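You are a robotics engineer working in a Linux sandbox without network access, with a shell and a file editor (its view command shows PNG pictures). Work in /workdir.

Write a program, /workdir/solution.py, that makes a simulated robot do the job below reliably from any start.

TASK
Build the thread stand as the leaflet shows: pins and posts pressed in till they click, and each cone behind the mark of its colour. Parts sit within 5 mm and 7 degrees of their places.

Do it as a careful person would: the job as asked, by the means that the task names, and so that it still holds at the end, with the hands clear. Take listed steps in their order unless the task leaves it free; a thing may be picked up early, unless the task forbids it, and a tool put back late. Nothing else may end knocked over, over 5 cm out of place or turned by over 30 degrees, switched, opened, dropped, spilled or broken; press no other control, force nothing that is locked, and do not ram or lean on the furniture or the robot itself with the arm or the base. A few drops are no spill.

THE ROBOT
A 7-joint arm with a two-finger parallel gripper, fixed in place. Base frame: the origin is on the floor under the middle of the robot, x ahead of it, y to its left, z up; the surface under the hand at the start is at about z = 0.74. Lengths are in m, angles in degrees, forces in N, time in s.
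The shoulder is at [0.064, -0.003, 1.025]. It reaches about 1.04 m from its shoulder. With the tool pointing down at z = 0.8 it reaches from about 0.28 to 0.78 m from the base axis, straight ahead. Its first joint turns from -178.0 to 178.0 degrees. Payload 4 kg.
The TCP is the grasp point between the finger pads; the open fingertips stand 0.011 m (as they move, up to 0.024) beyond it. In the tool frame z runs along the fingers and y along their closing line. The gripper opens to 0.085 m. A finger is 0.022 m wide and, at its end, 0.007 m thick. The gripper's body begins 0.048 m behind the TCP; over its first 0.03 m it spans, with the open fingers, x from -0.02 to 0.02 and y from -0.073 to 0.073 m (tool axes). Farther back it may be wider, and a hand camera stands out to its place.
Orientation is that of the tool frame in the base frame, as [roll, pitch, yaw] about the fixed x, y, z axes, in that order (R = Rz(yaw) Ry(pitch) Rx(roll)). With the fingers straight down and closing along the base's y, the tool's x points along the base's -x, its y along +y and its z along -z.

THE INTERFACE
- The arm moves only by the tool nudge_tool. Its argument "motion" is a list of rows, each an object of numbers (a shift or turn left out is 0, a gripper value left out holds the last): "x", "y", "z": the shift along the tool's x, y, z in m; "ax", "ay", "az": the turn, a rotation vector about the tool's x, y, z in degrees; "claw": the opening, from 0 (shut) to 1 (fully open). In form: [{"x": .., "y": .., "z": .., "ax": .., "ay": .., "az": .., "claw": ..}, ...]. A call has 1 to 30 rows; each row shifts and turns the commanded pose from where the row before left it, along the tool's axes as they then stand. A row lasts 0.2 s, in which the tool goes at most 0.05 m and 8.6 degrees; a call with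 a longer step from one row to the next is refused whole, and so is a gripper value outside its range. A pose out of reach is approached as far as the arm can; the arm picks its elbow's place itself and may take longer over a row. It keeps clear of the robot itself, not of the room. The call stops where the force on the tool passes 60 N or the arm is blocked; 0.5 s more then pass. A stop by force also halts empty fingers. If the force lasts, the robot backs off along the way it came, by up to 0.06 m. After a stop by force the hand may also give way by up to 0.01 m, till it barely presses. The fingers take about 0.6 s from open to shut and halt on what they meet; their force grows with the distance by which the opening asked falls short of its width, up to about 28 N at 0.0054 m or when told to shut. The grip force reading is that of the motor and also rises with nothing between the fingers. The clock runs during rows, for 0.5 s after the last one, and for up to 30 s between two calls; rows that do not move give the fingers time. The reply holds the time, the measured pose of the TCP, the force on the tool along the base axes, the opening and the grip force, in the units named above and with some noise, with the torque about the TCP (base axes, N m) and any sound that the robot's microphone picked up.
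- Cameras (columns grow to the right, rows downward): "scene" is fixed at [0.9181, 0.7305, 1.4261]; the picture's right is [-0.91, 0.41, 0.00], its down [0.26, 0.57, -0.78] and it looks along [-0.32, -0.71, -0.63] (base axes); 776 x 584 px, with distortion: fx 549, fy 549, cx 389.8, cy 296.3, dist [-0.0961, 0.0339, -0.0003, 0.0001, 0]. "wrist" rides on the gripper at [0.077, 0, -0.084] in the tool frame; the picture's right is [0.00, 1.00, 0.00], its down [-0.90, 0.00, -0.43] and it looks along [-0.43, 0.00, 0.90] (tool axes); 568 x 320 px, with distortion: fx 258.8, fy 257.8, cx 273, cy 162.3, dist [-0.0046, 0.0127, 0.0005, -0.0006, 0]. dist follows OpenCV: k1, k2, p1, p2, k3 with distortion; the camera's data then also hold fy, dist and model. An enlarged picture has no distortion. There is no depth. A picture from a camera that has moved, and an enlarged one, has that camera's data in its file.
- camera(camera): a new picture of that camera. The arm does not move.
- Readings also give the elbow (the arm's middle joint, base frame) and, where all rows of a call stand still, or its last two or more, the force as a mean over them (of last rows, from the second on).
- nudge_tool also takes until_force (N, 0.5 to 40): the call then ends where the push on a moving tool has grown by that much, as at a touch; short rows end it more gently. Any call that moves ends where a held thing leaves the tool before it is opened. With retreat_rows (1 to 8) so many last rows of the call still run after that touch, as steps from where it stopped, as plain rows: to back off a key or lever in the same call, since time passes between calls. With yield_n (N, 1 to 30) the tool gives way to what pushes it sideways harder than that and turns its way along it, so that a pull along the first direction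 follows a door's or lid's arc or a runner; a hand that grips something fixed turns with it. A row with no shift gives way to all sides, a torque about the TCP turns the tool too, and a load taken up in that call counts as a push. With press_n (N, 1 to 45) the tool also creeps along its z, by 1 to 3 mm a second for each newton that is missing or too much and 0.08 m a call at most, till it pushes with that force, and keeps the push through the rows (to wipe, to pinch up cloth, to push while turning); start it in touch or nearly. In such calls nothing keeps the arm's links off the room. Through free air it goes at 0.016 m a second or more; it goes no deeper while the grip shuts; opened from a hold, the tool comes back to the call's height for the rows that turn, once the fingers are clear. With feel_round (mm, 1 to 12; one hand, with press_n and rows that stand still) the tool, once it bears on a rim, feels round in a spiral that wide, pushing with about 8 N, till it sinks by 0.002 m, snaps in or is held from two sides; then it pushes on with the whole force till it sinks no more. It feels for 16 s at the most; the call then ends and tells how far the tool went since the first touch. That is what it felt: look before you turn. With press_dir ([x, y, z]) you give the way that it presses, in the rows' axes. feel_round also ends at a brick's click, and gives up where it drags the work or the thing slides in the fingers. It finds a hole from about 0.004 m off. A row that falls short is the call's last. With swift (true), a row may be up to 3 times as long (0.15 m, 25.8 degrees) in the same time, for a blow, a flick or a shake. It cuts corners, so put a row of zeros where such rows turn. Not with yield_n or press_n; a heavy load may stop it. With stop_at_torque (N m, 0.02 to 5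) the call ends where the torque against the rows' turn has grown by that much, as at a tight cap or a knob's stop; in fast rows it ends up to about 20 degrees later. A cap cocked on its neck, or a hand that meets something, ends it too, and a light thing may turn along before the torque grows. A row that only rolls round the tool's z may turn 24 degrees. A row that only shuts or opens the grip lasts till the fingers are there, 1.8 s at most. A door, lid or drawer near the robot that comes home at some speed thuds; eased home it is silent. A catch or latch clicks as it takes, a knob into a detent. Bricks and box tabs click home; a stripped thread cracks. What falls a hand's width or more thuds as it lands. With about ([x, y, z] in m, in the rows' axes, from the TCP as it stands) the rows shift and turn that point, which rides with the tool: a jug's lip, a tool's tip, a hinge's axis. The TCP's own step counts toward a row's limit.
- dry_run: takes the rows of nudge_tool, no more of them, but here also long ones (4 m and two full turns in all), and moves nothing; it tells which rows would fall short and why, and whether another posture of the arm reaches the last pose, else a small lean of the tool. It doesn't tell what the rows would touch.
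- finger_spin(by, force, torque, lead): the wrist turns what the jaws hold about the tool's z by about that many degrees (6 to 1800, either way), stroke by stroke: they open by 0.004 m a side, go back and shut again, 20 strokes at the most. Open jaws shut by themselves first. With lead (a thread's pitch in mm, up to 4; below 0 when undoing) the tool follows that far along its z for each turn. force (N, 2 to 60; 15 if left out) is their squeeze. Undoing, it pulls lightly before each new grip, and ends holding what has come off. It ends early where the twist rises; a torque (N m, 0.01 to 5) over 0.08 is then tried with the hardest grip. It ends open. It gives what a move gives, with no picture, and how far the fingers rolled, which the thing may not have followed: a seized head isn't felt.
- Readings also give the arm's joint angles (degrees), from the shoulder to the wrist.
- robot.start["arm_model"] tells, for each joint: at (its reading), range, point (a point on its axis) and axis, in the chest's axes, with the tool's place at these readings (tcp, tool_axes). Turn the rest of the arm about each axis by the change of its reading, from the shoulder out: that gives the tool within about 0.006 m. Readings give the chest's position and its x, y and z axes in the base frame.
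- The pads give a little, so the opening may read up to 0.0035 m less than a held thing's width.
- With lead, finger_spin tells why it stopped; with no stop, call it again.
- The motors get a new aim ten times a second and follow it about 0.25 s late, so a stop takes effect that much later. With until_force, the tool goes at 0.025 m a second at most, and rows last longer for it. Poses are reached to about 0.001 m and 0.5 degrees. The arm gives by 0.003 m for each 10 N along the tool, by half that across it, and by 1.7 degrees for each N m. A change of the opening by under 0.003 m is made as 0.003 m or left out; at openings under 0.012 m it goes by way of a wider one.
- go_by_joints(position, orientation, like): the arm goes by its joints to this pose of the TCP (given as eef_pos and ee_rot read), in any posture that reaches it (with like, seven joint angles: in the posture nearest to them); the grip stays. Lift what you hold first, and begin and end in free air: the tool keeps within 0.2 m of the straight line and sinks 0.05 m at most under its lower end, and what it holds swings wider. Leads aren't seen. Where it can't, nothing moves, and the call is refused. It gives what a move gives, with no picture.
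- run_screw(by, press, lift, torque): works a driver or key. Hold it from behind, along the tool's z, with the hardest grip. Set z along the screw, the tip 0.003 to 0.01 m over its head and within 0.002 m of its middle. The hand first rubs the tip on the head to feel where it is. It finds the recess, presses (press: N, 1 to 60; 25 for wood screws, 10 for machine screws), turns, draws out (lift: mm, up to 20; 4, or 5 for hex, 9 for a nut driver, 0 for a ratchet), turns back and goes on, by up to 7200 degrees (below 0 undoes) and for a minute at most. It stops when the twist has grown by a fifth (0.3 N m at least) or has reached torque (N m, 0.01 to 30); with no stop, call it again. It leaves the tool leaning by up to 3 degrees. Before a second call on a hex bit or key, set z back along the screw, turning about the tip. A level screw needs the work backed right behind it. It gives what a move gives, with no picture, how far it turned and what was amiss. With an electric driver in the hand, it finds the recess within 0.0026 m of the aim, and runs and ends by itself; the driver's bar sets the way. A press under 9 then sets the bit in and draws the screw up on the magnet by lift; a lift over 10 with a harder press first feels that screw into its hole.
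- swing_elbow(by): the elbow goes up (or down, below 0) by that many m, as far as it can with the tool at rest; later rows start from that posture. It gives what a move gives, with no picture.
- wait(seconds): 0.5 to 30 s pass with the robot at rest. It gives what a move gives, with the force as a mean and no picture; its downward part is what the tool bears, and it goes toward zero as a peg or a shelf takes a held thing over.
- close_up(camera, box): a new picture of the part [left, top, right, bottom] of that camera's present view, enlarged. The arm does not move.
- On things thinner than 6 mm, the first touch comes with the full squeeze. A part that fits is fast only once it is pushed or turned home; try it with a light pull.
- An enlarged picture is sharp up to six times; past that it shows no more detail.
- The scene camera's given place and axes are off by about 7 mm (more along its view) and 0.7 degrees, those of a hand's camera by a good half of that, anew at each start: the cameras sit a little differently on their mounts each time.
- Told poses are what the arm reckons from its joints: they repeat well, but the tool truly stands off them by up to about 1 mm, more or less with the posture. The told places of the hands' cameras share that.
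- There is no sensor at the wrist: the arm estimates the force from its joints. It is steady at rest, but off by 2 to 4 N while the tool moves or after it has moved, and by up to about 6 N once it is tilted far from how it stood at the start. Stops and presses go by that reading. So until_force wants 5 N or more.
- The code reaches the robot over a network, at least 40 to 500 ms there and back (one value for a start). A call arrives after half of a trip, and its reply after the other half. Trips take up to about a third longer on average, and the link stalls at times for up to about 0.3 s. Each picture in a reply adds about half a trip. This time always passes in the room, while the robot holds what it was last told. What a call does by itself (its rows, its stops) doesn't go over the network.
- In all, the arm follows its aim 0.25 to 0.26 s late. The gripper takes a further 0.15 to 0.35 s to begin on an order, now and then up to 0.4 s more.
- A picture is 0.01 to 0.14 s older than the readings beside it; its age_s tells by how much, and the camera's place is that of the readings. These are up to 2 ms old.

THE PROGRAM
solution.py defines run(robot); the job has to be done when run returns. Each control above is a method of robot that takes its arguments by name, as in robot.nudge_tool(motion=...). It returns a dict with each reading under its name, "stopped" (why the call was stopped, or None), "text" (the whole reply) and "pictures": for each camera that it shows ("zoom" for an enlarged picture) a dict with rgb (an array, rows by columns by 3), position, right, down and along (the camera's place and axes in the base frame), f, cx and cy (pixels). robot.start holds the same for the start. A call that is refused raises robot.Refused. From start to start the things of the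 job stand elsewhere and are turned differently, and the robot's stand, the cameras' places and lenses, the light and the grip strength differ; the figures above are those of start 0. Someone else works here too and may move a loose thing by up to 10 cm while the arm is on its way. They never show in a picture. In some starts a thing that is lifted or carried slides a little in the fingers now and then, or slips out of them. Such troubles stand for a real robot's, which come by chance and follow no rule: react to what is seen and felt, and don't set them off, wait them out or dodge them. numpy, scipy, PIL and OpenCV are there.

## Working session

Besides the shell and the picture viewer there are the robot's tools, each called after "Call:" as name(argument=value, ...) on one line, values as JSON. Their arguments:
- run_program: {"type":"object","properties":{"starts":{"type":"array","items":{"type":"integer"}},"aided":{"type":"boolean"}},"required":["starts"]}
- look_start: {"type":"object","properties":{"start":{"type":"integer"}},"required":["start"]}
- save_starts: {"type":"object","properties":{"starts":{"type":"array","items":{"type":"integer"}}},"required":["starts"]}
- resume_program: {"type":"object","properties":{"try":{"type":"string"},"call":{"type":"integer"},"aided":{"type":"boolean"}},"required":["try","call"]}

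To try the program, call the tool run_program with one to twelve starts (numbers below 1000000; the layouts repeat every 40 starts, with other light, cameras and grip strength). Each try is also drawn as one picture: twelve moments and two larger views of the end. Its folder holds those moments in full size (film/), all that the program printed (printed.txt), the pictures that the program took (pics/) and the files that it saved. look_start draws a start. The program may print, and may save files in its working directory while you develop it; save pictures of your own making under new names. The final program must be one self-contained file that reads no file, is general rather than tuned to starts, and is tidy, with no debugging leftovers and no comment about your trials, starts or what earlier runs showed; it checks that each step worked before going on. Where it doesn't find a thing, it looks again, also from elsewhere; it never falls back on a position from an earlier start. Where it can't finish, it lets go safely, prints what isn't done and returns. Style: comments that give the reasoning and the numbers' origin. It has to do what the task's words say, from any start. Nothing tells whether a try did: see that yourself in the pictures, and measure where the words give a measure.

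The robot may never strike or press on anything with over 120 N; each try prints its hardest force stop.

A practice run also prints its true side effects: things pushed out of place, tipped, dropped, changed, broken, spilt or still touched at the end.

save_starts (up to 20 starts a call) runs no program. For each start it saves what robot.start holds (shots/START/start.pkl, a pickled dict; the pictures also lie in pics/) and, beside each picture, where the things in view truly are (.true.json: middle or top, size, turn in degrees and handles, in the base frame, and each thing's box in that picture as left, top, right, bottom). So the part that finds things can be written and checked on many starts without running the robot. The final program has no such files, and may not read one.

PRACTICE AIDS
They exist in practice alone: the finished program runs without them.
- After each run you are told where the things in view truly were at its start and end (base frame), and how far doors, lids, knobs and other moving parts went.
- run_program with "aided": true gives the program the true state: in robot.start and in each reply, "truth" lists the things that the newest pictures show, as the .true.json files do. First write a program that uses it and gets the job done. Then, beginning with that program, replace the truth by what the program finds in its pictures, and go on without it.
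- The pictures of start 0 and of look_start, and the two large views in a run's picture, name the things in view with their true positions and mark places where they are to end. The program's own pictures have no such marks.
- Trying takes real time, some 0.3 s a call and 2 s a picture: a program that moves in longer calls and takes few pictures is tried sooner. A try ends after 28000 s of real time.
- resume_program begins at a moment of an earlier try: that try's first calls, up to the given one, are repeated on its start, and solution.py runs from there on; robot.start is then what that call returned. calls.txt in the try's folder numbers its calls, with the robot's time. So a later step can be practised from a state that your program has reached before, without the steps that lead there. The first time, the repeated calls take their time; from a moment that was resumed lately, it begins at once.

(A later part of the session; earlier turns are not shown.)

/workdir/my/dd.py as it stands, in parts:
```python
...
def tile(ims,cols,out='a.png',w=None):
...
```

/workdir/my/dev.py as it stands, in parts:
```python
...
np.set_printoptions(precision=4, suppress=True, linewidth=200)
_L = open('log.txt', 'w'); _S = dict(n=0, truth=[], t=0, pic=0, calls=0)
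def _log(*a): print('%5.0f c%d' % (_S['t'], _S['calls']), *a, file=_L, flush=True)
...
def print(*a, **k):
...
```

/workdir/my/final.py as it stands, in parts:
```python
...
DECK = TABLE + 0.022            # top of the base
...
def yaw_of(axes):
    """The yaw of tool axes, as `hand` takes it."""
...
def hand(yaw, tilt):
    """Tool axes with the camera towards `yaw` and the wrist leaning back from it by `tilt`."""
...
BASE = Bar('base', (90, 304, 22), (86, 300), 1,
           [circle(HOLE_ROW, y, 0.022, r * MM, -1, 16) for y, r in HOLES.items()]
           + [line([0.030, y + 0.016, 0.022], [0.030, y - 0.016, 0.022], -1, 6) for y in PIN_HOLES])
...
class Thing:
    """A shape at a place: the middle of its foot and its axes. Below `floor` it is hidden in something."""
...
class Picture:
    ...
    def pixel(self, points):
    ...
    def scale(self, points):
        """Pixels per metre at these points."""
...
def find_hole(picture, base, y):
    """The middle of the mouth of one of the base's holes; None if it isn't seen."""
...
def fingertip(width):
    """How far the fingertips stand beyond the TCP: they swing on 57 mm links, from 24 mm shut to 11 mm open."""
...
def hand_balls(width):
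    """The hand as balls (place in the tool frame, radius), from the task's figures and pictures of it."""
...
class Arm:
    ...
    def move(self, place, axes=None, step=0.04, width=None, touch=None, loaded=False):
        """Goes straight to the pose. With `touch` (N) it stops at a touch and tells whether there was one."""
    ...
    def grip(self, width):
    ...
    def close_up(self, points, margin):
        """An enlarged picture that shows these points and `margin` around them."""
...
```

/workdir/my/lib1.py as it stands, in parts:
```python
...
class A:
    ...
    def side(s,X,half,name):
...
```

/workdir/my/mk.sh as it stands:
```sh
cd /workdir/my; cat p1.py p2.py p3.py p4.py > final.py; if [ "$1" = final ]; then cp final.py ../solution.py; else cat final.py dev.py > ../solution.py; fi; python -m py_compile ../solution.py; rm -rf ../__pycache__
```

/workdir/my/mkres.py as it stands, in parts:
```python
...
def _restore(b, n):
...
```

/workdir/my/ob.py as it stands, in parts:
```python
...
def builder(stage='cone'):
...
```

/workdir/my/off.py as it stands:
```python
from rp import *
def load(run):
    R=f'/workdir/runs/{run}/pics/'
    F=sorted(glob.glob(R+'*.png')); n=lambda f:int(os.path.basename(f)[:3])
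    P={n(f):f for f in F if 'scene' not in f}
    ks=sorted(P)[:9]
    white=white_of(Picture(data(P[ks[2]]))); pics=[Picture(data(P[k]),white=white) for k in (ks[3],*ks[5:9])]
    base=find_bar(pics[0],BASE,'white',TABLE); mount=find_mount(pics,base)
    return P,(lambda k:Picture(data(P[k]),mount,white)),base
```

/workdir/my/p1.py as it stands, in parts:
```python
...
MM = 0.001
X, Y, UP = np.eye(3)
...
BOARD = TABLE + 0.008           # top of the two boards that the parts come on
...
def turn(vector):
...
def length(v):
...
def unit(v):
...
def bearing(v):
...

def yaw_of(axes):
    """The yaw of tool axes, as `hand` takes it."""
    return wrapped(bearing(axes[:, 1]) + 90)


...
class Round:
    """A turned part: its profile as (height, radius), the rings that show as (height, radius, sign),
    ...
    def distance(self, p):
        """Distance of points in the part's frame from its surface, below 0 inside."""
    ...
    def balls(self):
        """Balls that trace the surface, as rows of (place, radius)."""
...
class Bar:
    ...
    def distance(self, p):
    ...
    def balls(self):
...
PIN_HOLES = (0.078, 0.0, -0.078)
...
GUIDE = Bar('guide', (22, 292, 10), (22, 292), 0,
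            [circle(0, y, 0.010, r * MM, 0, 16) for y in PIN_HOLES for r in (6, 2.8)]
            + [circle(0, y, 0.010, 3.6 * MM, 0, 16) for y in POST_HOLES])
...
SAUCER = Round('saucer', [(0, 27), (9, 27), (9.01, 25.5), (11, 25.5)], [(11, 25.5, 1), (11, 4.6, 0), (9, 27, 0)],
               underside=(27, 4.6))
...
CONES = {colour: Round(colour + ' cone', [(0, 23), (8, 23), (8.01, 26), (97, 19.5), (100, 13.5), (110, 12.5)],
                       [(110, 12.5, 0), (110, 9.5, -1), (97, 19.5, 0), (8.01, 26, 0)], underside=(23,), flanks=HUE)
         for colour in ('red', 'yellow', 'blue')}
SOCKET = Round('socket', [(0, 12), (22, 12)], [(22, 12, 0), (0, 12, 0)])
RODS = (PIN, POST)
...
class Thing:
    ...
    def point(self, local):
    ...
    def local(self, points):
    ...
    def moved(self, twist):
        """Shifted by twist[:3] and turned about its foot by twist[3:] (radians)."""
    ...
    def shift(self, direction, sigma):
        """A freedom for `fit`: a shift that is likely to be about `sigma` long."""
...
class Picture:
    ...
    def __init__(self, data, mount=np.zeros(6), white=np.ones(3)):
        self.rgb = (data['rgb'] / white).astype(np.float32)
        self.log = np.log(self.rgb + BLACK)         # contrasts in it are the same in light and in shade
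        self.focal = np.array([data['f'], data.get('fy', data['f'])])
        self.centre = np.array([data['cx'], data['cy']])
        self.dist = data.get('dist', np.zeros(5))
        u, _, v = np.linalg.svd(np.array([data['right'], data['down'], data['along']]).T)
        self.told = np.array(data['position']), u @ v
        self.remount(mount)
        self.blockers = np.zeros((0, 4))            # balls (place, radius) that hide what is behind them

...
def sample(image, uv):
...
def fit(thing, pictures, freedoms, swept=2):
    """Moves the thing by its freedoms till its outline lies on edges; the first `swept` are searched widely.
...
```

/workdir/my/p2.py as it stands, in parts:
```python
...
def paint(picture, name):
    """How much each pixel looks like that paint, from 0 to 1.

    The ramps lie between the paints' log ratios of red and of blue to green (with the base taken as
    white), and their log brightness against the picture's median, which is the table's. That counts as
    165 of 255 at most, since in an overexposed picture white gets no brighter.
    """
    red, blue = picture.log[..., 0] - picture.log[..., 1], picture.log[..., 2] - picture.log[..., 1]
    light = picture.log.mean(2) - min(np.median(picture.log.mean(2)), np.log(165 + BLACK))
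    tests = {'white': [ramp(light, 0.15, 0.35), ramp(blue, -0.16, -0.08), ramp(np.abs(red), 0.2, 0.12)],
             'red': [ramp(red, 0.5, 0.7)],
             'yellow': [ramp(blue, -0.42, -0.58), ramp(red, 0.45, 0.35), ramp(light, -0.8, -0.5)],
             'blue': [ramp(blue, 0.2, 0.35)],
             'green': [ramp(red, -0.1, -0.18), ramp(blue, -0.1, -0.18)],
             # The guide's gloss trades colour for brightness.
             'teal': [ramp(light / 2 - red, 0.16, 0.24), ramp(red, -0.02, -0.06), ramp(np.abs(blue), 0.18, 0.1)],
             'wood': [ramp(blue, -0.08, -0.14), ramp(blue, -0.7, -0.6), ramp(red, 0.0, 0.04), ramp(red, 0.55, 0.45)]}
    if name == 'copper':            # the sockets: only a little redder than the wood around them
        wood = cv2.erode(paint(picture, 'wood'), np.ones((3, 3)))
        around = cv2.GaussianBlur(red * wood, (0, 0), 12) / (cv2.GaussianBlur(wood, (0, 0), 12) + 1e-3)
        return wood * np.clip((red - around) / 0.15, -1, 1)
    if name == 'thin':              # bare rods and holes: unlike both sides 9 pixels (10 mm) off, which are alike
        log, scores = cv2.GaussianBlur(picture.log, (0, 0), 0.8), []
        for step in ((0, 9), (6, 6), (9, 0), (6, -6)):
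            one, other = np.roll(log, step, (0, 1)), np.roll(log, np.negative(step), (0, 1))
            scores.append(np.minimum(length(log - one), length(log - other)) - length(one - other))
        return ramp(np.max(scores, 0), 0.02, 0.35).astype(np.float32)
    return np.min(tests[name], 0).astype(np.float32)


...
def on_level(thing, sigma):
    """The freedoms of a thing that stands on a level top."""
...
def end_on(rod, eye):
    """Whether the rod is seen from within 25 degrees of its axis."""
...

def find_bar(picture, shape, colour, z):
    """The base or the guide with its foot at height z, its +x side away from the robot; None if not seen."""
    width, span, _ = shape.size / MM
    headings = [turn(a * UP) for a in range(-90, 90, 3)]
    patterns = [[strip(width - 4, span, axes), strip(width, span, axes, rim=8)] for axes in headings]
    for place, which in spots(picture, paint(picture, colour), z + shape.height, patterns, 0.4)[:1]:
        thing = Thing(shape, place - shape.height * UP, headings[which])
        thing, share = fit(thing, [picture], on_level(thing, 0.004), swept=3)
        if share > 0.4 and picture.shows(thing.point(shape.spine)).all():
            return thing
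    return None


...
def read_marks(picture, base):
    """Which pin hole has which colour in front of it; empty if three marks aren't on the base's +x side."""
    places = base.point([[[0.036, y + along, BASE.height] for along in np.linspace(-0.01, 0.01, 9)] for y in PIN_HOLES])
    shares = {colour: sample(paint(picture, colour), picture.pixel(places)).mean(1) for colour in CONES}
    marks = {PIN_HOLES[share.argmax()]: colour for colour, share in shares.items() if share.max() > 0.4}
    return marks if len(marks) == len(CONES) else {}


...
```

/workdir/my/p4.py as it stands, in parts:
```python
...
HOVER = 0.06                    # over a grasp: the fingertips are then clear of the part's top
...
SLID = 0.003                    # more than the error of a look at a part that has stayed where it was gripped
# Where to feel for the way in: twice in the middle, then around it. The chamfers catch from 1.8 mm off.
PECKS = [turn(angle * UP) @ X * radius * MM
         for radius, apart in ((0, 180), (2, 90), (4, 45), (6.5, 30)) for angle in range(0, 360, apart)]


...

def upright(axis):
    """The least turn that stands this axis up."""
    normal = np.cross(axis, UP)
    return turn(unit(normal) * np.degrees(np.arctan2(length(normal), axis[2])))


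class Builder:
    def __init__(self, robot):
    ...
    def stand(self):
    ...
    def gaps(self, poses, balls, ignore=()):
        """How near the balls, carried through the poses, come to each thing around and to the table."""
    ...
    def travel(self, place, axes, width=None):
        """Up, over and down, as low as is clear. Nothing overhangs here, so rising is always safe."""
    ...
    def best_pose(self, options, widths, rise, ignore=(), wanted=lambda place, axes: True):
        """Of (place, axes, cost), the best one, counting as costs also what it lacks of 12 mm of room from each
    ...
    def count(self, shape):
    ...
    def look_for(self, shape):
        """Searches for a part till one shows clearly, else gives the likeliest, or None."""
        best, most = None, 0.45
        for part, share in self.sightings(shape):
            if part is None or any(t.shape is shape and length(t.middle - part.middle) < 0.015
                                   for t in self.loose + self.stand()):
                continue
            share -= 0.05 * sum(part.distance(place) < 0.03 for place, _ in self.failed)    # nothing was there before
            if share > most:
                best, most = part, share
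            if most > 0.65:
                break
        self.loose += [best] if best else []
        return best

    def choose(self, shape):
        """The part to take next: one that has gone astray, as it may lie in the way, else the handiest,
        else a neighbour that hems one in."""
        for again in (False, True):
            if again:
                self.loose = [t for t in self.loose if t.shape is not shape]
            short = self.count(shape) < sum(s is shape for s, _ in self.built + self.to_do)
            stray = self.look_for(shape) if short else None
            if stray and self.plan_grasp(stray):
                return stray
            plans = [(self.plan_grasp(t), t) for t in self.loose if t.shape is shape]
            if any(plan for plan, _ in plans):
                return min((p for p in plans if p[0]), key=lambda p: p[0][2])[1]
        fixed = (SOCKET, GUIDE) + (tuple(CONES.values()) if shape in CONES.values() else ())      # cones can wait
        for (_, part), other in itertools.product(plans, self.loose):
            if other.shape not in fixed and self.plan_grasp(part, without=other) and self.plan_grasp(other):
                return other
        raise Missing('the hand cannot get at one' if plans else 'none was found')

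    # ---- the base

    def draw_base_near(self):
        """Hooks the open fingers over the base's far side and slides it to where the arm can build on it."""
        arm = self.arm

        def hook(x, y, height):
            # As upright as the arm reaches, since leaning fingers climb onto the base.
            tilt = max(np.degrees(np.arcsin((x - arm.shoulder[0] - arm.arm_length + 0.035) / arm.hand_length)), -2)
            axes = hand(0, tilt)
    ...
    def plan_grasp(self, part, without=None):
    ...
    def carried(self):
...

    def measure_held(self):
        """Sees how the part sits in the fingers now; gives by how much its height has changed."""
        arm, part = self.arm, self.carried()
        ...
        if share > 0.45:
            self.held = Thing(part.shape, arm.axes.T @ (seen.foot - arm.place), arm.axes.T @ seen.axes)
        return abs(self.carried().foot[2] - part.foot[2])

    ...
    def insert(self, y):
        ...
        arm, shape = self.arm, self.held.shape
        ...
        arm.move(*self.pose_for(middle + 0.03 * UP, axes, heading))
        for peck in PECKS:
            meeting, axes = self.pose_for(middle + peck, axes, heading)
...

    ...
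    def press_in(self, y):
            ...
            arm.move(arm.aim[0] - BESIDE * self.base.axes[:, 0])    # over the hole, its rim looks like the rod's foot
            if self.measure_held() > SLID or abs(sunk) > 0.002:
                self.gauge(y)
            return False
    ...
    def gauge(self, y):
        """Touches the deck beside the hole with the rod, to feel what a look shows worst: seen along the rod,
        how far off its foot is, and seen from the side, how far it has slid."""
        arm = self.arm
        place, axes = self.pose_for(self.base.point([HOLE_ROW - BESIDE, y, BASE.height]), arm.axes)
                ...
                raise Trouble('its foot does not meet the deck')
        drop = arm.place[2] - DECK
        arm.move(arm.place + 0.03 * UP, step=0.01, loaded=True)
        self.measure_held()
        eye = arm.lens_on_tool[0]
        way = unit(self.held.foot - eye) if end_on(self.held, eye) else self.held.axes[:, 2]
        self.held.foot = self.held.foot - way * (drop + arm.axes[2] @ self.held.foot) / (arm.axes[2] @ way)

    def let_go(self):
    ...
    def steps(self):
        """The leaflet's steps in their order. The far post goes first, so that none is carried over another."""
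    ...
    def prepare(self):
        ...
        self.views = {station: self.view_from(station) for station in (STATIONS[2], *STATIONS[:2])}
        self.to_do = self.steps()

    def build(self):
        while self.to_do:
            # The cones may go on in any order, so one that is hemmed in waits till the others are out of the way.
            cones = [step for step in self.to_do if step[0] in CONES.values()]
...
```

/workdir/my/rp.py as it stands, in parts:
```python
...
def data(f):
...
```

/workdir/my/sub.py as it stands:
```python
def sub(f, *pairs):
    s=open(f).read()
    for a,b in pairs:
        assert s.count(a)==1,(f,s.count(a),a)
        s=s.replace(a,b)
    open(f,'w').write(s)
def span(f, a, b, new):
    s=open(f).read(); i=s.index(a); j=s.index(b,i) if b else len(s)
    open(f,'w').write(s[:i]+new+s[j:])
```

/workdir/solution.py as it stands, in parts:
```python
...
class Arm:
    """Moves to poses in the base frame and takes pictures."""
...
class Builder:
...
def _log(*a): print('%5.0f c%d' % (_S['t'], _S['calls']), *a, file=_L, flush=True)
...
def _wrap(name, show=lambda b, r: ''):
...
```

Call:
resume_program(try="045_start241", call=172, aided=true)

```text
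start 241: the program ran to its end; ended at 383 s after 42 calls; force stops 0; side effects: none; picture: runs/047_start241/film.png
truly, at the start (base frame, m): thread stand base middle [0.75, -0.01, 0.751], turned 90.0 degrees; felted saucer middle [0.75, -0.225, 0.753], turned 90.0 degrees; cone holder middle [0.75, 0.247, 0.768], turned 90.0 degrees; red overlocker cone middle [0.66, 0.327, 0.803], turned 90.0 degrees; felted saucer middle [0.66, -0.225, 0.753], turned 90.0 degrees; cone holder middle [0.66, 0.247, 0.768], turned 90.0 degrees; yellow overlocker cone middle [0.57, 0.327, 0.803], turned 90.0 degrees; felted saucer middle [0.57, -0.225, 0.753], turned 90.0 degrees; cone holder middle [0.57, 0.247, 0.768], turned 90.0 degrees; blue overlocker cone middle [0.75, 0.327, 0.803], turned 90.0 degrees; thread guide middle [0.66, -0.365, 0.761], turned 180.0 degrees; spool pin middle [0.75, 0.187, 0.81], turned 90.0 degrees; spool pin middle [0.66, 0.187, 0.81], turned 90.0 degrees; spool pin middle [0.57, 0.187, 0.81], turned 90.0 degrees; tall post middle [0.69, -0.305, 0.864], turned 90.0 degrees; tall post middle [0.59, -0.305, 0.864], turned 90.0 degrees
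truly, at the end (base frame, m): thread stand base middle [0.685, -0.01, 0.751], turned 90.0 degrees; felted saucer middle [0.75, -0.225, 0.753], turned 90.0 degrees; cone holder middle [0.75, 0.247, 0.768], turned 90.0 degrees; red overlocker cone middle [0.66, 0.327, 0.803], turned 90.0 degrees; felted saucer middle [0.66, -0.225, 0.753], turned 90.0 degrees; cone holder middle [0.66, 0.247, 0.768], turned 90.0 degrees; yellow overlocker cone middle [0.57, 0.327, 0.803], turned 90.0 degrees; felted saucer middle [0.57, -0.225, 0.753], turned 90.0 degrees; cone holder middle [0.57, 0.247, 0.768], turned 90.0 degrees; blue overlocker cone middle [0.75, 0.327, 0.803], turned 90.0 degrees; thread guide middle [0.66, -0.365, 0.761], turned 180.0 degrees; spool pin middle [0.681, -0.01, 0.811], turned 74.0 degrees; spool pin middle [0.681, 0.068, 0.811], turned 75.0 degrees; spool pin middle [0.681, -0.089, 0.811], turned -49.0 degrees; tall post middle [0.69, -0.305, 0.864], turned 90.0 degrees; tall post middle [0.59, -0.305, 0.864], turned 90.0 degrees
The thread stand is built.
```

```bash
cd /workdir; cut -c1-520 runs/047_start241/log.txt | head -70
```

```text
  315 c4  f1 measure_loose pin q 0.47 [ 0.5909 -0.0583  0.744 ] d [ 1.5 -0.5 -0. ] lean 90.0 err [ 3.  -0.2 -0. ] tilt 90
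  317 c6  f2 measure_loose pin q 0.62 [ 0.591  -0.0585  0.744 ] d [ 0.4 -0.1 -0. ] lean 90.0 err [ 3.2 -0.3 -0. ] tilt 90
  322 c7    . touch  [0.5754, 0.0154, 0.7647] F [1.1, 2.8, 0.6] w 0.0224
  327 c11  h3 held pin q 0.37 [-0.1  1.2  0.1] twist 0.1 ~slid err [-0.4 -1.8  0.4] tilt 90
  327 c11 take True yaw -78 t0 -45 w 0.0080 [34.7, 53.9, 14.6, 91.1, 40.2, 54.9, -132.3] cpu 0.6
  336 c15  f4 check_base base q 0.79 [ 0.6856 -0.01    0.74  ] d [-1.  -0.8  0. ] lean 0.0 err [0.6 0.  0. ] tilt 0
  336 c16  f5 find_hole hole q 1.00 [ 0.6832 -0.0857  0.7589] d [ 1.8  2.3 -3.1] lean 0.0 
  336 c17  h6 held pin q 0.53 [-0.1  0.8 -0.1] twist 0.0  err [-0.5  0.6 -0.8] tilt 179
  345 c20    . touch  [0.6501, -0.1051, 0.8364] F [-2.4, 0.2, 4.5] w 0.008
  346 c21    . touch  [0.65, -0.1053, 0.8364] F [-1.9, -1.3, 5.3] w 0.008
  348 c23  h7 held pin q 0.66 [-0.  -0.3  0. ] twist 0.0  err [-0.4 -0.1 -0.6] tilt 179
  348 c23 gauge -0.078 ~slid [0.0371 0.0005 0.0682] cpu 0.1
  356 c29    peck foot [ 0.6818 -0.0882  0.7685] err [-0.4  0.1 -0. ] tilt 179 off [-0.249  -0.1376 -0.4811] [{'name': 'spool pin', 'centre': [0.682, -0.088, 0.831], 'size': [0.008, 0.008, 0.125], 'yaw': -48.0, 'tilt': 179, 'foot_top_z': [0.769, 0.894]}] [[0.685, -0.01, 0.751]]
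  358 c30    . touch  [0.6672, -0.1051, 0.8275] F [-2.2, 0.2, 4.3] w 0.008
  364 c34    .  ['heard: snap'] [0.6678, -0.1053, 0.8228] F [-2.7, -0.3, 12.0] w 0.008
  365 c35 insert -0.078 yaw -130 err [ 0.4 -0.3  0.1] tilt 179 cpu 0.5
  379 c41  f8 is_seated pin q 0.87 [ 0.6814 -0.0879  0.7486] d [ 1.3 -1.   0.6] lean 0.8 err [1.1 0.6 0.1] tilt 179
  379 c41 install pin -0.078 [-30.0, 37.0, -31.6, 89.8, 27.0, 35.0, -11.1] cpu 1.4
```

```bash
cd /workdir/my; cat > d31.py <<'E'
from off import *
P,pic,base=load('045_start241')
b=Thing(BASE,[0.6856,-0.01,0.74],np.eye(3))
print('hole',find_hole(pic(220),b,-0.078))
# tool pose from the camera's told pose
d0=json.load(open(P[6][:-3]+'json')); p0=pic(6); T0=np.array([0.55,0,1.14]),hand(0,25)
import re
lens_t=np.array([0.077,0,-0.084]); 
rel=T0[1].T@p0.told[1]; off=T0[1].T@(p0.told[0]-T0[0]); print(off)
I=[]
for k in (215,221,228,238,246,255,263,272):
    p=pic(k); ax=p.told[1]@rel.T; pl=p.told[0]-ax@off
    g=np.clip(p.rgb,0,255).astype(np.uint8)
    I.append(cv2.resize(g[:70,240:310,::-1],None,fx=4,fy=4,interpolation=cv2.INTER_CUBIC))
    print(k,pl,round(yaw_of(ax),1),round(np.degrees(np.arccos(-ax[2,2])),1),'y-z',ax[2,1].round(3), 'hole px',p.pixel(np.array([0.6816,-0.088,DECK])),'want px',p.pixel(np.array([[0.6816-0.018,-0.088,DECK+z] for z in (0.014,0.016)])).ravel(),'px/mm',p.scale(np.array([0.6636,-0.088,DECK+.016]))/1e3)
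tile(I,4,'b.png')
E
python d31.py
```

```text
hole [ 0.6812 -0.0882  0.762 ]
[ 0.076   0.0002 -0.0848]
215 [0.5752 0.0165 0.8014] -78.4 44.8 y-z 0.001 hole px [114.8319 -43.7791] want px [139.4156 -58.698  137.7869 -61.9973] px/mm 2.2340948790187842
221 [ 0.6788 -0.0902  0.8739] -130.1 45.5 y-z -0.007 hole px [286.3692 -83.762 ] want px [326.335  -78.5324 326.5118 -73.9663] px/mm 2.9113789598936286
228 [ 0.649  -0.1046  0.8676] -130.1 45.0 y-z 0.001 hole px [252.7846 -20.404 ] want px [282.8484 -10.0658 282.8508  -6.0152] px/mm 2.403805841336306
238 [ 0.6481 -0.1054  0.8532] -129.7 45.1 y-z 0.001 hole px [251.2966   6.0144] want px [282.3215  19.8073 282.319   24.1309] px/mm 2.4777533857744927
246 [ 0.6489 -0.1052  0.8531] -129.6 45.1 y-z 0.002 hole px [248.3183   5.5071] want px [279.598   19.2429 279.6045  23.5764] px/mm 2.4868215905270015
255 [ 0.6517 -0.1056  0.8537] -129.6 44.8 y-z -0.001 hole px [254.3143   3.1685] want px [286.3075  16.6565 286.3287  20.993 ] px/mm 2.502366923368717
263 [ 0.648  -0.1028  0.8527] -130.0 44.9 y-z -0.003 hole px [248.715    5.0195] want px [279.4754  18.7334 279.4394  23.0949] px/mm 2.5072117503869205
272 [ 0.6462 -0.1055  0.8534] -129.6 44.9 y-z -0.004 hole px [248.5086   7.9845] want px [278.8699  21.811  278.8312  26.0857] px/mm 2.4514232467686004
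```

View /workdir/my/b.png

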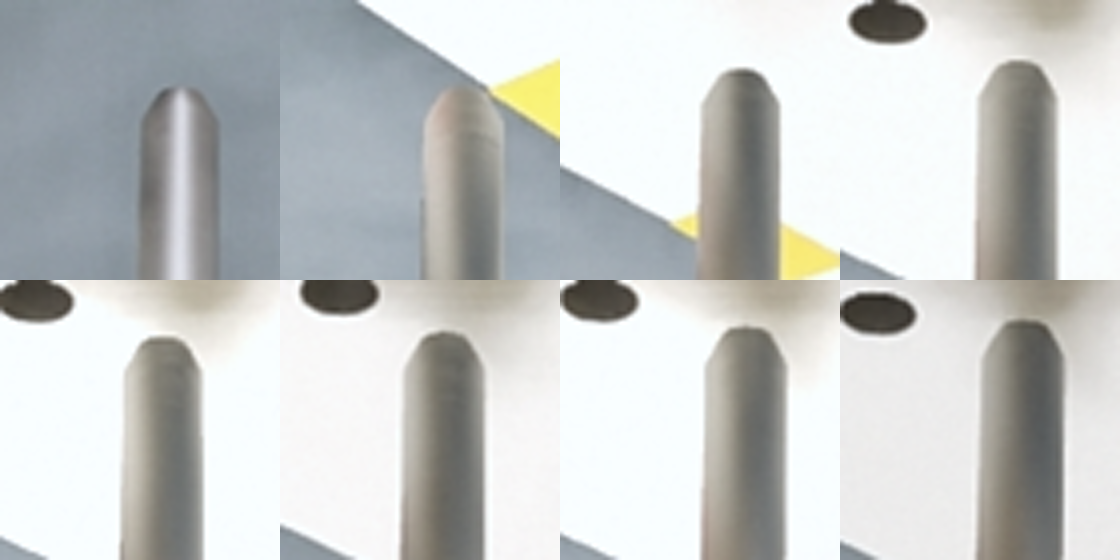

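View /workdir/runs/045_start245/film.png

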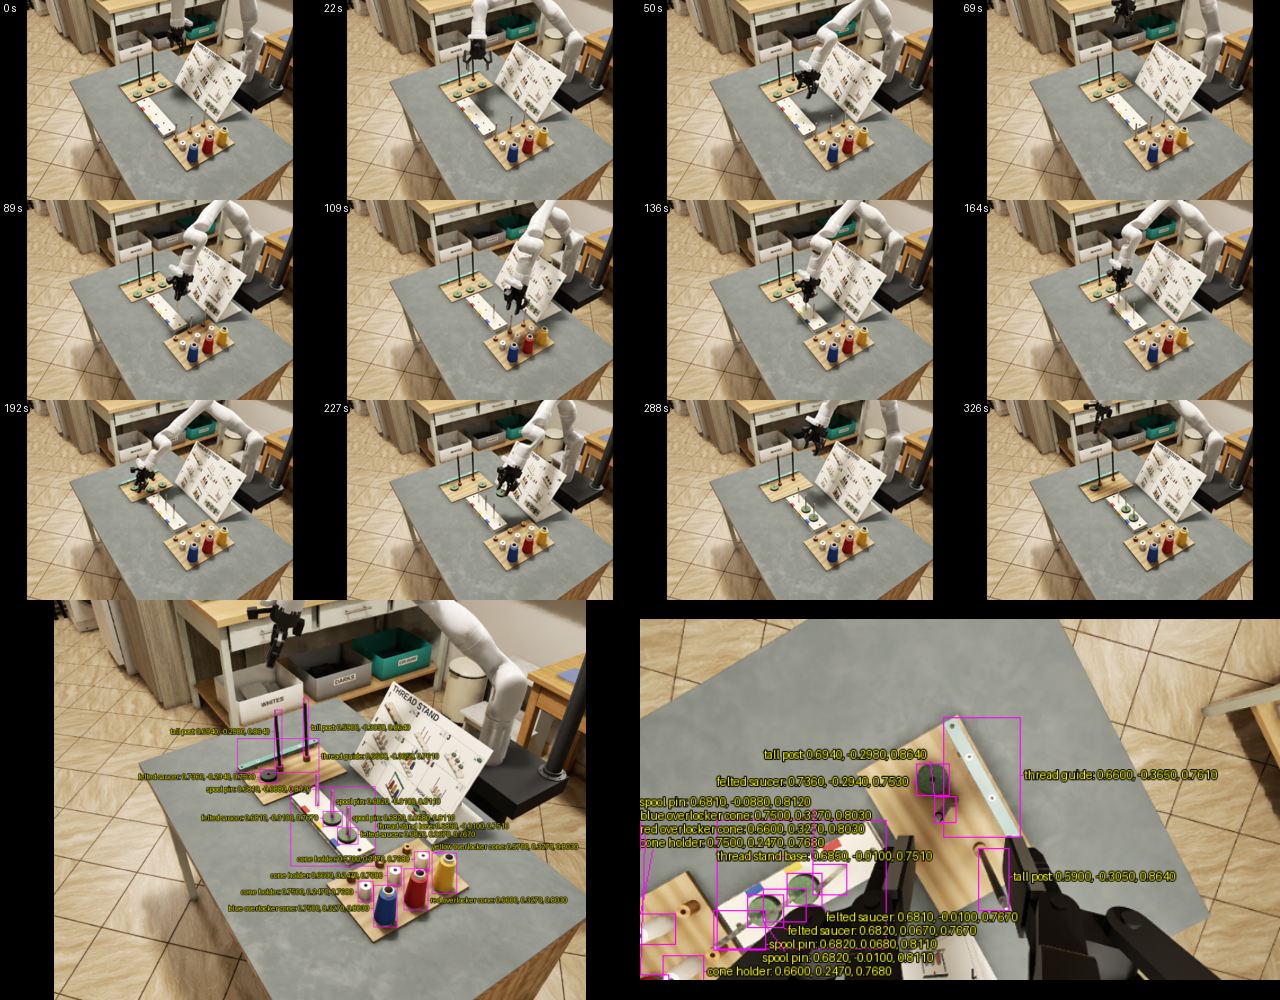

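```bash
cd /workdir/my; cat ob.py mc.py; awk '$2>215 && $2<330 {printf "%s:%s:%s ", $1,$2,substr($4,1,3)}' ../runs/045_start245/calls.txt
```

```text
# an offline Builder
from rp import *
class R:
    Refused=RuntimeError
    start=pickle.load(open(sorted(glob.glob('/workdir/shots/*/start.pkl'))[0],'rb'))
    def camera(s,camera): return {'pictures':{'wrist':s.start['pictures']['wrist']}}
def builder(stage='cone'):
    b=Builder(R()); b.base=Thing(BASE,[.688,-.01,TABLE]); b.leaflet=Thing(Easel(),[.494,0,TABLE]); b.marks={-.078:'red',0.:'yellow',.078:'blue'}
    b.to_do=b.steps()
    while stage not in b.to_do[0][0].name: b.built.append(b.to_do.pop(0))
    b.loose=[Thing(SOCKET,[x,.187,BOARD]) for x in (.57,.66,.75)]+[Thing(SOCKET,[x,-.305,BOARD]) for x in (.59,.69)]
    left=[s for s,_ in b.to_do]
    b.loose+=[Thing(POST,[x,-.305,BOARD]) for x in (.59,.69)[:left.count(POST)]]+[Thing(GUIDE,[.66,-.365,GUIDE_REST],turn(90*UP))]
    b.loose+=[Thing(PIN,[x,.187,BOARD]) for x in (.75,.66,.57)[:left.count(PIN)]]+[Thing(SAUCER,[x,-.225,BOARD]) for x in (.75,.66,.57)[:left.count(SAUCER)]]
    b.loose+=[Thing(HOLDER,[x,.247,BOARD]) for x in (.75,.66,.57)[:left.count(HOLDER)]]+[Thing(CONES[c],[x,.327,BOARD]) for c,x in (('red',.66),('yellow',.57),('blue',.75)) if CONES[c] in left]
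    return b
def why(b,part,n=30):
    W=opening(part.shape,part.lying),WIDTHS[part.shape]; balls=np.vstack([hand_balls(w) for w in W])
    things=[t for t in b.loose+b.stand()+[b.base,b.leaflet] if t is not part]
    for place,axes,cost in sorted(b.grasps(part),key=lambda g:g[2])[:n]:
        g=b.gaps([(place+z*UP,axes) for z in np.linspace(0,HOVER,6)],balls,part); k=g.argmin()
        print('c %.3f yaw %4.0f lean %2.0f'%(cost,yaw_of(axes),np.degrees(np.arccos(min(1,-axes[2,2])))),'spare %.3f'%b.arm.spare_reach(place+.08*UP,axes),b.arm.joints_allow(place,axes),'%.1f'%(g[k]*1e3),(things[k].shape.name,things[k].foot[:2].round(2)) if k<len(things) else 'table')
if __name__=='__main__':
    G,P,tr=exin('022_start200',104); t,q=max((measure_fallen(g,P) for g in G),key=lambda r:r[1]); print(t.foot,t.top)
    b=builder(); b.loose=[x for x in b.loose if x.shape not in CONES.values()]+[t]; why(b,t)
from ob import *
import sys
from multiprocessing import Pool
def one(a):
    stage,seed=a
    rng=np.random.default_rng(seed); b=builder(stage)
    parts=[t for t in b.loose if stage in t.shape.name]
    p=parts[rng.integers(len(parts))]
    for _ in range(100):
        r=rng.uniform(.03,.1); an=rng.uniform(0,360); q=Thing(p.shape,p.foot+turn(an*UP)@X*r)
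        oth=[t for t in b.loose if t is not p]
        if min((t.distance(q.balls()[:,:3])-.003).min() for t in oth+[b.base,b.leaflet])>0.002: break
    b.loose=oth+[q]
    g=b.plan_grasp(q)
    if g: return stage,'ok' if g[2]<REGRASP else 'regrasp',q.foot[:2]
    # without its own kind
    b.loose=[t for t in oth if stage not in t.shape.name]+[q]
    g=b.plan_grasp(q)
    if g: return stage,'later' if g[2]<REGRASP else 'later-regrasp',q.foot[:2]
    near=sorted([t for t in b.loose if t is not q and t.shape is not SOCKET],key=lambda t:t.distance(q.middle))
    b.loose.remove(near[0]); g=b.plan_grasp(q)
    if g: return stage,'one '+near[0].shape.name.split()[-1],q.foot[:2]
    b.loose.remove(near[1]); g=b.plan_grasp(q)
    return stage,'two' if g else 'never',q.foot[:2]
if __name__=='__main__':
    from collections import Counter
    with Pool(os.cpu_count()) as P: R=P.map(one,[(s,k) for s in ('saucer','holder','cone') for k in range(120)])
    for s in ('saucer','holder','cone'):
        print(s,Counter(r[1] for r in R if r[0]==s))
    for r in R:
        if r[1] not in('ok','later'): print(r[0],r[1],r[2].round(3))
158:218.1:nud 159:220.0:nud 160:221.8:nud 161:223.9:nud 162:226.9:nud 163:227.8:nud 164:227.9:cam 165:228.1:clo 166:228.3:clo 167:230.2:nud 168:231.3:nud 169:232.3:nud 170:233.3:nud 171:234.3:nud 172:240.4:nud 173:241.4:nud 174:242.6:nud 175:245.3:nud 176:246.3:nud 177:246.4:clo 178:250.2:nud 179:250.3:clo 180:251.4:nud 181:251.5:clo 182:255.1:nud 183:256.8:nud 184:258.6:nud 185:261.5:nud 186:261.6:cam 187:261.7:clo 188:261.9:clo 189:263.7:nud 190:264.9:nud 191:265.9:nud 192:272.1:nud 193:273.1:nud 194:274.3:nud 195:277.1:nud 196:278.1:nud 197:278.1:clo 198:281.2:nud 199:281.3:clo 200:285.3:nud 201:285.4:clo 202:288.3:nud 203:288.3:clo 204:291.8:nud 205:291.9:clo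 206:295.9:nud 207:296.9:nud 208:297.0:clo 209:298.3:nud 210:298.4:clo 211:302.1:nud 212:303.5:nud 213:305.3:nud 214:307.3:nud 215:308.8:nud 216:310.8:nud 217:314.3:nud 218:315.3:nud 219:316.5:nud 220:317.4:nud 221:320.1:nud 222:321.1:nud 223:322.4:nud 224:324.2:nud 225:325.8:nud 
```

```bash
cd /workdir/my; cat > ed27.py <<'E'
from sub import sub as _s, span
sub = lambda f,a,b: _s(f,(a,b))
# marks
sub('p2.py','''    shares = {colour: sample(paint(picture, colour), picture.pixel(places)).mean(1) for colour in CONES}
    marks = {PIN_HOLES[share.argmax()]: colour for colour, share in shares.items() if share.max() > 0.4}
''','''    red, green, blue = sample(picture.log, picture.pixel(places)).mean(1).T
    tints = {'red': red - green, 'yellow': green - blue, 'blue': blue - red}    # gloss pales them to 0.3; white has 0
    marks = {PIN_HOLES[tint.argmax()]: colour for colour, tint in tints.items() if tint.max() > 0.12}
''')
# guide in glare
sub('p2.py','''    if name == 'thin':  ''','''    if name == 'teal':              # where it is burnt out, it counts for too little to pass by itself
        return np.maximum(np.min(tests[name], 0), 0.35 * picture.burnt).astype(np.float32)
    if name == 'thin':  ''')
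sub('p1.py','''        self.focal = np''','''        self.burnt = data['rgb'].min(2) > 235       # too bright to show a colour
        self.focal = np''')
# foot on the deck
sub('p2.py','''def find_bar(''','''def measure_on_deck(rod, picture, pads):
    """A held rod that stands on the deck, seen from the side. Its foot is found there; its lean follows from that."""
    rod = rod.moved(rod.shift(UP, DECK - rod.foot[2]))
    tip, shank = rod.shape.r[:2] / MM
    stub = Thing(Round('stub', [(0, tip), (3, shank), (12, shank)], [(0, tip, -1)] * 3, flanks=-1), rod.foot)
    stub, share = fit(stub, [picture], on_level(stub, 0.003))
    if share < 0.6:
        return rod
    return Thing(rod.shape, stub.foot, upright(rod.point(rod.local(pads) * UP) - stub.foot).T @ rod.axes)


def find_bar(''')
sub('p4.py','''def upright(axis):
    """The least turn that stands this axis up."""
    normal = np.cross(axis, UP)
    return turn(unit(normal) * np.degrees(np.arctan2(length(normal), axis[2])))


''','')
sub('p1.py','''def yaw_of(''','''def upright(axis):
    """The least turn that stands this axis up."""
    normal = np.cross(axis, UP)
    return turn(unit(normal) * np.degrees(np.arctan2(length(normal), axis[2])))


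def yaw_of(''')
sub('p4.py','''        """Touches the deck beside the hole with the rod, to feel what a look shows worst: seen along the rod,
        how far off its foot is, and seen from the side, how far it has slid."""
''','''        """Touches the deck beside the hole with the rod. A look shows only the direction in which its foot is;
        the touch tells how far off."""
''')
sub('p4.py','''        drop = arm.place[2] - DECK
        arm.move(arm.place + 0.03 * UP, step=0.01, loaded=True)
        self.measure_held()
        eye = arm.lens_on_tool[0]
        way = unit(self.held.foot - eye) if end_on(self.held, eye) else self.held.axes[:, 2]
        self.held.foot = self.held.foot - way * (drop + arm.axes[2] @ self.held.foot) / (arm.axes[2] @ way)
''','''        drop, eye = arm.place[2] - DECK, arm.lens_on_tool[0]
        if not end_on(self.held, eye):
            picture = arm.close_up([*self.carried().foot[:2], DECK], 0.016)
            self.note_held(measure_on_deck(self.carried(), picture, arm.place))
        arm.move(arm.place + 0.03 * UP, step=0.01, loaded=True)
        if end_on(self.held, eye):
            self.measure_held()
            way = unit(self.held.foot - eye)
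            self.held.foot = self.held.foot - way * (drop + arm.axes[2] @ self.held.foot) / (arm.axes[2] @ way)
''')
sub('p4.py','''    def measure_held(self):''','''    def note_held(self, part):
        arm = self.arm
        self.held = Thing(part.shape, arm.axes.T @ (part.foot - arm.place), arm.axes.T @ part.axes)

    def measure_held(self):''')
sub('p4.py','''            self.held = Thing(part.shape, arm.axes.T @ (seen.foot - arm.place), arm.axes.T @ seen.axes)
''','''            self.note_held(seen)
''')
# pecks
sub('p4.py','''# Where to feel for the way in: twice in the middle, then around it. The chamfers catch from 1.8 mm off.
PECKS = [turn(angle * UP) @ X * radius * MM
         for radius, apart in ((0, 180), (2, 90), (4, 45), (6.5, 30)) for angle in range(0, 360, apart)]
''','''# Where to feel for the way in: twice in the middle, then on a grid, as the chamfers catch from 1.8 mm off.
# Its x, which is tried first, runs along the pads: across them, they centre the part.
PECKS = MM * np.array(sorted([(0, 0, 0), *itertools.product(np.linspace(-7.5, 7.5, 7), (-2.5, 0, 2.5), [0])],
                             key=lambda peck: np.hypot(peck[0], 1.9 * peck[1])))
''')
sub('p4.py','''        for peck in PECKS:''','''        for peck in PECKS @ turn(-yaw_of(axes) * UP):''')
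sub('p4.py','''            if self.measure_held() > SLID or abs(sunk) > 0.002:
''','''            if self.measure_held() > SLID or abs(sunk) > 0.002:
''')
# count the parts
sub('p4.py','''        """Searches for a part till one shows clearly, else gives the likeliest, or None."""
        best, most''','''        """If a part of this shape is missing, searches till one shows clearly, else gives the likeliest, or None."""
        if self.count(shape) >= sum(s is shape for s, _ in self.built + self.to_do):
            return None
        best, most''')
sub('p4.py','''            short = self.count(shape) < sum(s is shape for s, _ in self.built + self.to_do)
            stray = self.look_for(shape) if short else None
''','''            stray = self.look_for(shape)
''')
sub('p4.py','''        self.to_do = self.steps()

''','''        self.to_do = self.steps()
        for shape, _ in self.to_do:     # the hand might run into a part that has been overlooked
            self.look_for(shape)

''')
# drag
sub('p4.py','''        else a neighbour that hems one in."""''','''        else one that is first drawn clear, or a neighbour that hems one in."""''')
sub('p4.py','''        fixed = (SOCKET, GUIDE) + (tuple(CONES.values()) if shape in CONES.values() else ())      # cones can wait
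''','''        freed = shape is SAUCER and plans and self.draw_clear(plans[0][1])
        if freed:
            return freed
        fixed = (SOCKET, GUIDE, *RODS, *(CONES.values() if shape in CONES.values() else ()))      # cones can wait
''')
sub('p4.py','''    # ---- the base
''','''    def plan_draw(self, saucer):
        """A way along which a saucer can slide to where it can be taken, and the tool pose to begin it in."""
        others = [t for t in self.loose + self.stand() + [self.base, self.leaflet] if t is not saucer]
        shares, rim, ways = np.linspace(0.2, 1, 5), saucer.balls()[:, :3] + 0.003 * UP, []
        for way in (0.045 * turn(angle * UP) @ X for angle in range(0, 360, 30)):
            if min(t.distance(rim + share * way).min() for t in others for share in shares) > 0.005:
                grasp = self.plan_grasp(saucer.moved(saucer.shift(way, 1)), without=saucer)
                ways += [(grasp[2], way)] if grasp else []
        for _, way in sorted(ways, key=lambda option: option[0]):
            def clear(place, axes):
                return self.gaps([(place + share * way, axes) for share in shares], hand_balls(0), [saucer]).min() > 0

            # The fingers' lowest edge bears ahead of the middle, so that the saucer trails and doesn't spin.
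            spot = saucer.middle + SAUCER.height / 2 * UP + 0.015 * unit(way)
            options = [(spot - hand(yaw, tilt) @ [-0.011, 0, fingertip(0)], hand(yaw, tilt), 0.0001 * tilt)
                       for yaw in range(-135, 136, 15) for tilt in (15, 30, 45)]
            best = self.best_pose(options, [0], HOVER, [saucer], clear)
            if best:
                return way, *best[:2]
        return None

    def draw_clear(self, saucer):
        """Slides a hemmed-in saucer into the open with the shut fingers on its top; gives it there, or None."""
        arm, plan = self.arm, self.plan_draw(saucer)
        if plan is None:
            return None
        way, place, axes = plan
        arm.grip(0)
        self.travel(place + 0.03 * UP, axes)
        arm.move(place - 0.01 * UP, step=0.007, touch=5)
        arm.move(arm.place + way - 0.001 * UP, step=0.007, loaded=True)     # that millimetre adds 3 N
        arm.move(arm.place + HOVER * UP, step=0.02, loaded=True)
        saucer.foot = saucer.foot + way
        return saucer

    # ---- the base
''')
E
python ed27.py; sh mk.sh final; cat > mc2.py <<'E'
from ob import *
import time
n=ok=0
for x in np.arange(.53,.80,.015):
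  row=''
  for y in np.arange(-.325,-.25,.012):
    b=builder('saucer'); q=Thing(SAUCER,[x,y,BOARD]); oth=[t for t in b.loose if t.shape is not SAUCER]
    if min((t.distance(q.balls()[:,:3])-.003).min() for t in oth+[b.base,b.leaflet])<0.001: row+=' #'; continue
    b.loose=oth+[q]
    if b.plan_grasp(q): row+=' .'; continue
    p=b.plan_draw(q); row+=' d%d/%d'%(round(bearing(p[0])),round(yaw_of(p[2]))) if p else ' X'
  print('%.3f'%x,row)
E
time python mc2.py; python t33.py
```

```text
0.530  . . . . . . .
0.545  . . . . . . .
0.560  # # # # . . .
0.575  # # # # # . .
0.590  # # . # # . .
0.605  # # # # # . .
0.620  # # # # . . .
0.635  d90/-90 d90/-90 d90/-90 d90/-105 . . .
0.650  d120/-90 d120/-90 d90/-105 . . . .
0.665  # # # # # . .
0.680  # # # # # . .
0.695  # # . # # . .
0.710  # # # # # . .
0.725  d30/-90 # # # . . .
0.740  d30/-90 d60/-90 d30/-75 d30/-75 . . .
0.755  d30/-75 . . . . . .
0.770  . . . . . . .
0.785  . . . . . . .
0.800  . . . . . . .
247 ok; 246 ok; 245 ok; 244 ok; 243 ok; 242 ok; 241 ok; 240 ok; 239 ok; 238 ok; 237 ok; 236 ok; 38 ok; 226 ok; 19 ok; 3 ({'guide': 1, 'saucer': 3, 'socket': 4, 'post': 1, 'red cone': 1, 'yellow cone': 1, 'blue cone': 1, 'holder': 3, 'pin': 3}, [array([ 0.689, -0.307]), array([0.75 , 0.187]), array([0.66 , 0.186]), array([0.57 , 0.186])]); 231 ok; 12 ok; 235 ok; 234 ok; 233 ok; 232 ok; 230 ok; 229 ok; 228 ok; 227 ok; 225 ok; 224 ok; 
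real	0m10.148s
user	0m10.277s
sys	0m0.068s
```

```bash
cd /workdir/my; python mkres.py 045_start245 > xp9.py; cat >> xp9.py <<'E'
def _prep(b):
    _restore(b, 5); b.to_do = b.to_do[:1]
Builder.prepare = _prep
_wrap('draw_clear', lambda b, r: r and r.foot)
_mv = Arm.move
def _move(arm, *a, **k):
    r = _mv(arm, *a, **k)
    if sys._getframe(1).f_code.co_name == 'draw_clear': _log('   draw', arm.place, arm.force)
    return r
Arm.move = _move
E
sed -n 4,6p xp9.py; sh mk.sh; cat xp9.py >> ../solution.py
```

```text
    b.base = Thing(BASE, [0.68521, -0.00877, 0.74], turn(0.002 * UP)); b.leaflet = Thing(Easel(), [0.4905, 0.0, 0.74])
    arm.mount = np.array([-0.00713, 0.00115, -0.00364, 0.00814, 0.00411, -0.00681]); arm.white = np.array([1.0465, 1.0143, 0.9392])
    b.marks = {-0.078: 'red', 0.0: 'yellow', 0.078: 'blue'}; b.to_do = b.steps()
```

Call:
resume_program(try="045_start245", call=197, aided=true)

```text
start 245: the program ran to its end; ended at 292 s after 9 calls; force stops 0; side effects: none; picture: runs/048_start245/film.png
truly, at the start (base frame, m): thread stand base middle [0.75, -0.01, 0.751], turned 90.0 degrees; felted saucer middle [0.75, -0.225, 0.753], turned 90.0 degrees; cone holder middle [0.75, 0.247, 0.768], turned 90.0 degrees; red overlocker cone middle [0.66, 0.327, 0.803], turned 90.0 degrees; felted saucer middle [0.66, -0.225, 0.753], turned 90.0 degrees; cone holder middle [0.66, 0.247, 0.768], turned 90.0 degrees; yellow overlocker cone middle [0.57, 0.327, 0.803], turned 90.0 degrees; felted saucer middle [0.57, -0.225, 0.753], turned 90.0 degrees; cone holder middle [0.57, 0.247, 0.768], turned 90.0 degrees; blue overlocker cone middle [0.75, 0.327, 0.803], turned 90.0 degrees; thread guide middle [0.66, -0.365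, 0.761], turned 180.0 degrees; spool pin middle [0.75, 0.187, 0.81], turned 90.0 degrees; spool pin middle [0.66, 0.187, 0.81], turned 90.0 degrees; spool pin middle [0.57, 0.187, 0.81], turned 90.0 degrees; tall post middle [0.69, -0.305, 0.864], turned 90.0 degrees; tall post middle [0.59, -0.305, 0.864], turned 90.0 degrees
truly, at the end (base frame, m): thread stand base middle [0.685, -0.01, 0.751], turned 90.0 degrees; felted saucer middle [0.736, -0.294, 0.753], turned 88.0 degrees; cone holder middle [0.75, 0.247, 0.768], turned 90.0 degrees; red overlocker cone middle [0.66, 0.327, 0.803], turned 90.0 degrees; felted saucer middle [0.682, 0.067, 0.767], turned 105.0 degrees; cone holder middle [0.66, 0.247, 0.768], turned 90.0 degrees; yellow overlocker cone middle [0.57, 0.327, 0.803], turned 90.0 degrees; felted saucer middle [0.681, -0.01, 0.767], turned 120.0 degrees; cone holder middle [0.57, 0.247, 0.768], turned 90.0 degrees; blue overlocker cone middle [0.75, 0.327, 0.803], turned 90.0 degrees; thread guide middle [0.66, -0.365, 0.761], turned 180.0 degrees; spool pin middle [0.682, 0.068, 0.811], turned 75.0 degrees; spool pin middle [0.682, -0.01, 0.811], turned 75.0 degrees; spool pin middle [0.681, -0.088, 0.812], turned 75.0 degrees; tall post middle [0.69, -0.305, 0.864], turned 90.0 degrees; tall post middle [0.59, -0.305, 0.864], turned 90.0 degrees
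```

```bash
cd /workdir; cut -c1-220 runs/048_start245/log.txt | head -50
```

```text
  281 c3 survey (0.55, 0.0) soc(590,-305) pos(590,-305) soc(690,-305) pos(690,-305) soc(570,187) soc(660,187) soc(750,187) gui(660,-365) sau(736,-292) hol(569,248) hol(659,248) hol(749,248) cpu 0.7
  292 c9  e1 examine saucer True 0.90 3 [ 0.7357 -0.2927  0.7537] lean 0 err [-0.3  1.3  0.7] tilt 0
Traceback (most recent call last):
  File "solution.py", line 1864, in run
    try: _run(_Spy(robot))
         ~~~~^^^^^^^^^^^^^
  File "solution.py", line 1759, in run
    builder.build()
    ~~~~~~~~~~~~~^^
  File "solution.py", line 1746, in build
    done = next((step for step in (cones if self.to_do[0] in cones else self.to_do[:1])
  File "solution.py", line 1747, in <genexpr>
    if self.install(*step)), None)
       ~~~~~~~~~~~~^^^^^^^
  File "solution.py", line 1822, in g
    try: r = f(b, *a, **k)
             ~^^^^^^^^^^^^
  File "solution.py", line 1681, in install
    self.fetch(shape)
    ~~~~~~~~~~^^^^^^^
  File "solution.py", line 1486, in fetch
    self.take(part if part and part.shape is shape else self.choose(shape))
                                                        ~~~~~~~~~~~^^^^^^^
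  File "solution.py", line 1256, in choose
    stray = self.look_for(shape)
  File "solution.py", line 1822, in g
    try: r = f(b, *a, **k)
             ~^^^^^^^^^^^^
  File "solution.py", line 1238, in look_for
    for part, share in self.sightings(shape):
                       ~~~~~~~~~~~~~~^^^^^^^
  File "solution.py", line 1228, in sightings
    yield (part, 1) if shape in RODS else self.examine([part])
                                          ~~~~~~~~~~~~^^^^^^^^
  File "solution.py", line 1847, in _examine
    pickle.dump((t.shape.name, [(g.foot, g.axes) for g in guesses], [(p.data, p.mount_, p.white_, p.blockers) for p in pictures], _S['truth']), open('f/e%d.pkl' % _S['n'], 'wb'))
                                                                                                                                                ~~~~^^^^^^^^^^^^^^^^^^^^^^^^^^^^^
FileNotFoundError: [Errno 2] No such file or directory: 'f/e1.pkl'
```

```bash
cd /workdir/my; sed -i "s/^_L = open('log.txt', 'w');/os.makedirs('f', exist_ok=True); _L = open('log.txt', 'w');/" dev.py; sh mk.sh; cat xp9.py >> ../solution.py
```

```text
(no output)
```

Call:
resume_program(try="045_start245", call=197, aided=true)

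```text
start 245: the program ran to its end; ended at 369 s after 48 calls; force stops 0; side effects: none; picture: runs/049_start245/film.png
truly, at the start (base frame, m): thread stand base middle [0.75, -0.01, 0.751], turned 90.0 degrees; felted saucer middle [0.75, -0.225, 0.753], turned 90.0 degrees; cone holder middle [0.75, 0.247, 0.768], turned 90.0 degrees; red overlocker cone middle [0.66, 0.327, 0.803], turned 90.0 degrees; felted saucer middle [0.66, -0.225, 0.753], turned 90.0 degrees; cone holder middle [0.66, 0.247, 0.768], turned 90.0 degrees; yellow overlocker cone middle [0.57, 0.327, 0.803], turned 90.0 degrees; felted saucer middle [0.57, -0.225, 0.753], turned 90.0 degrees; cone holder middle [0.57, 0.247, 0.768], turned 90.0 degrees; blue overlocker cone middle [0.75, 0.327, 0.803], turned 90.0 degrees; thread guide middle [0.66, -0.365, 0.761], turned 180.0 degrees; spool pin middle [0.75, 0.187, 0.81], turned 90.0 degrees; spool pin middle [0.66, 0.187, 0.81], turned 90.0 degrees; spool pin middle [0.57, 0.187, 0.81], turned 90.0 degrees; tall post middle [0.69, -0.305, 0.864], turned 90.0 degrees; tall post middle [0.59, -0.305, 0.864], turned 90.0 degrees
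truly, at the end (base frame, m): thread stand base middle [0.685, -0.01, 0.751], turned 90.0 degrees; felted saucer middle [0.682, -0.088, 0.767], turned 168.0 degrees; cone holder middle [0.75, 0.247, 0.768], turned 90.0 degrees; red overlocker cone middle [0.66, 0.327, 0.803], turned 90.0 degrees; felted saucer middle [0.682, 0.067, 0.767], turned 105.0 degrees; cone holder middle [0.66, 0.247, 0.768], turned 90.0 degrees; yellow overlocker cone middle [0.57, 0.327, 0.803], turned 90.0 degrees; felted saucer middle [0.681, -0.01, 0.767], turned 120.0 degrees; cone holder middle [0.57, 0.247, 0.768], turned 90.0 degrees; blue overlocker cone middle [0.75, 0.327, 0.803], turned 90.0 degrees; thread guide middle [0.66, -0.365, 0.761], turned 180.0 degrees; spool pin middle [0.682, 0.068, 0.811], turned 75.0 degrees; spool pin middle [0.682, -0.01, 0.811], turned 75.0 degrees; spool pin middle [0.682, -0.088, 0.812], turned 75.0 degrees; tall post middle [0.69, -0.305, 0.864], turned 90.0 degrees; tall post middle [0.59, -0.305, 0.864], turned 90.0 degrees
The thread stand is built.
```

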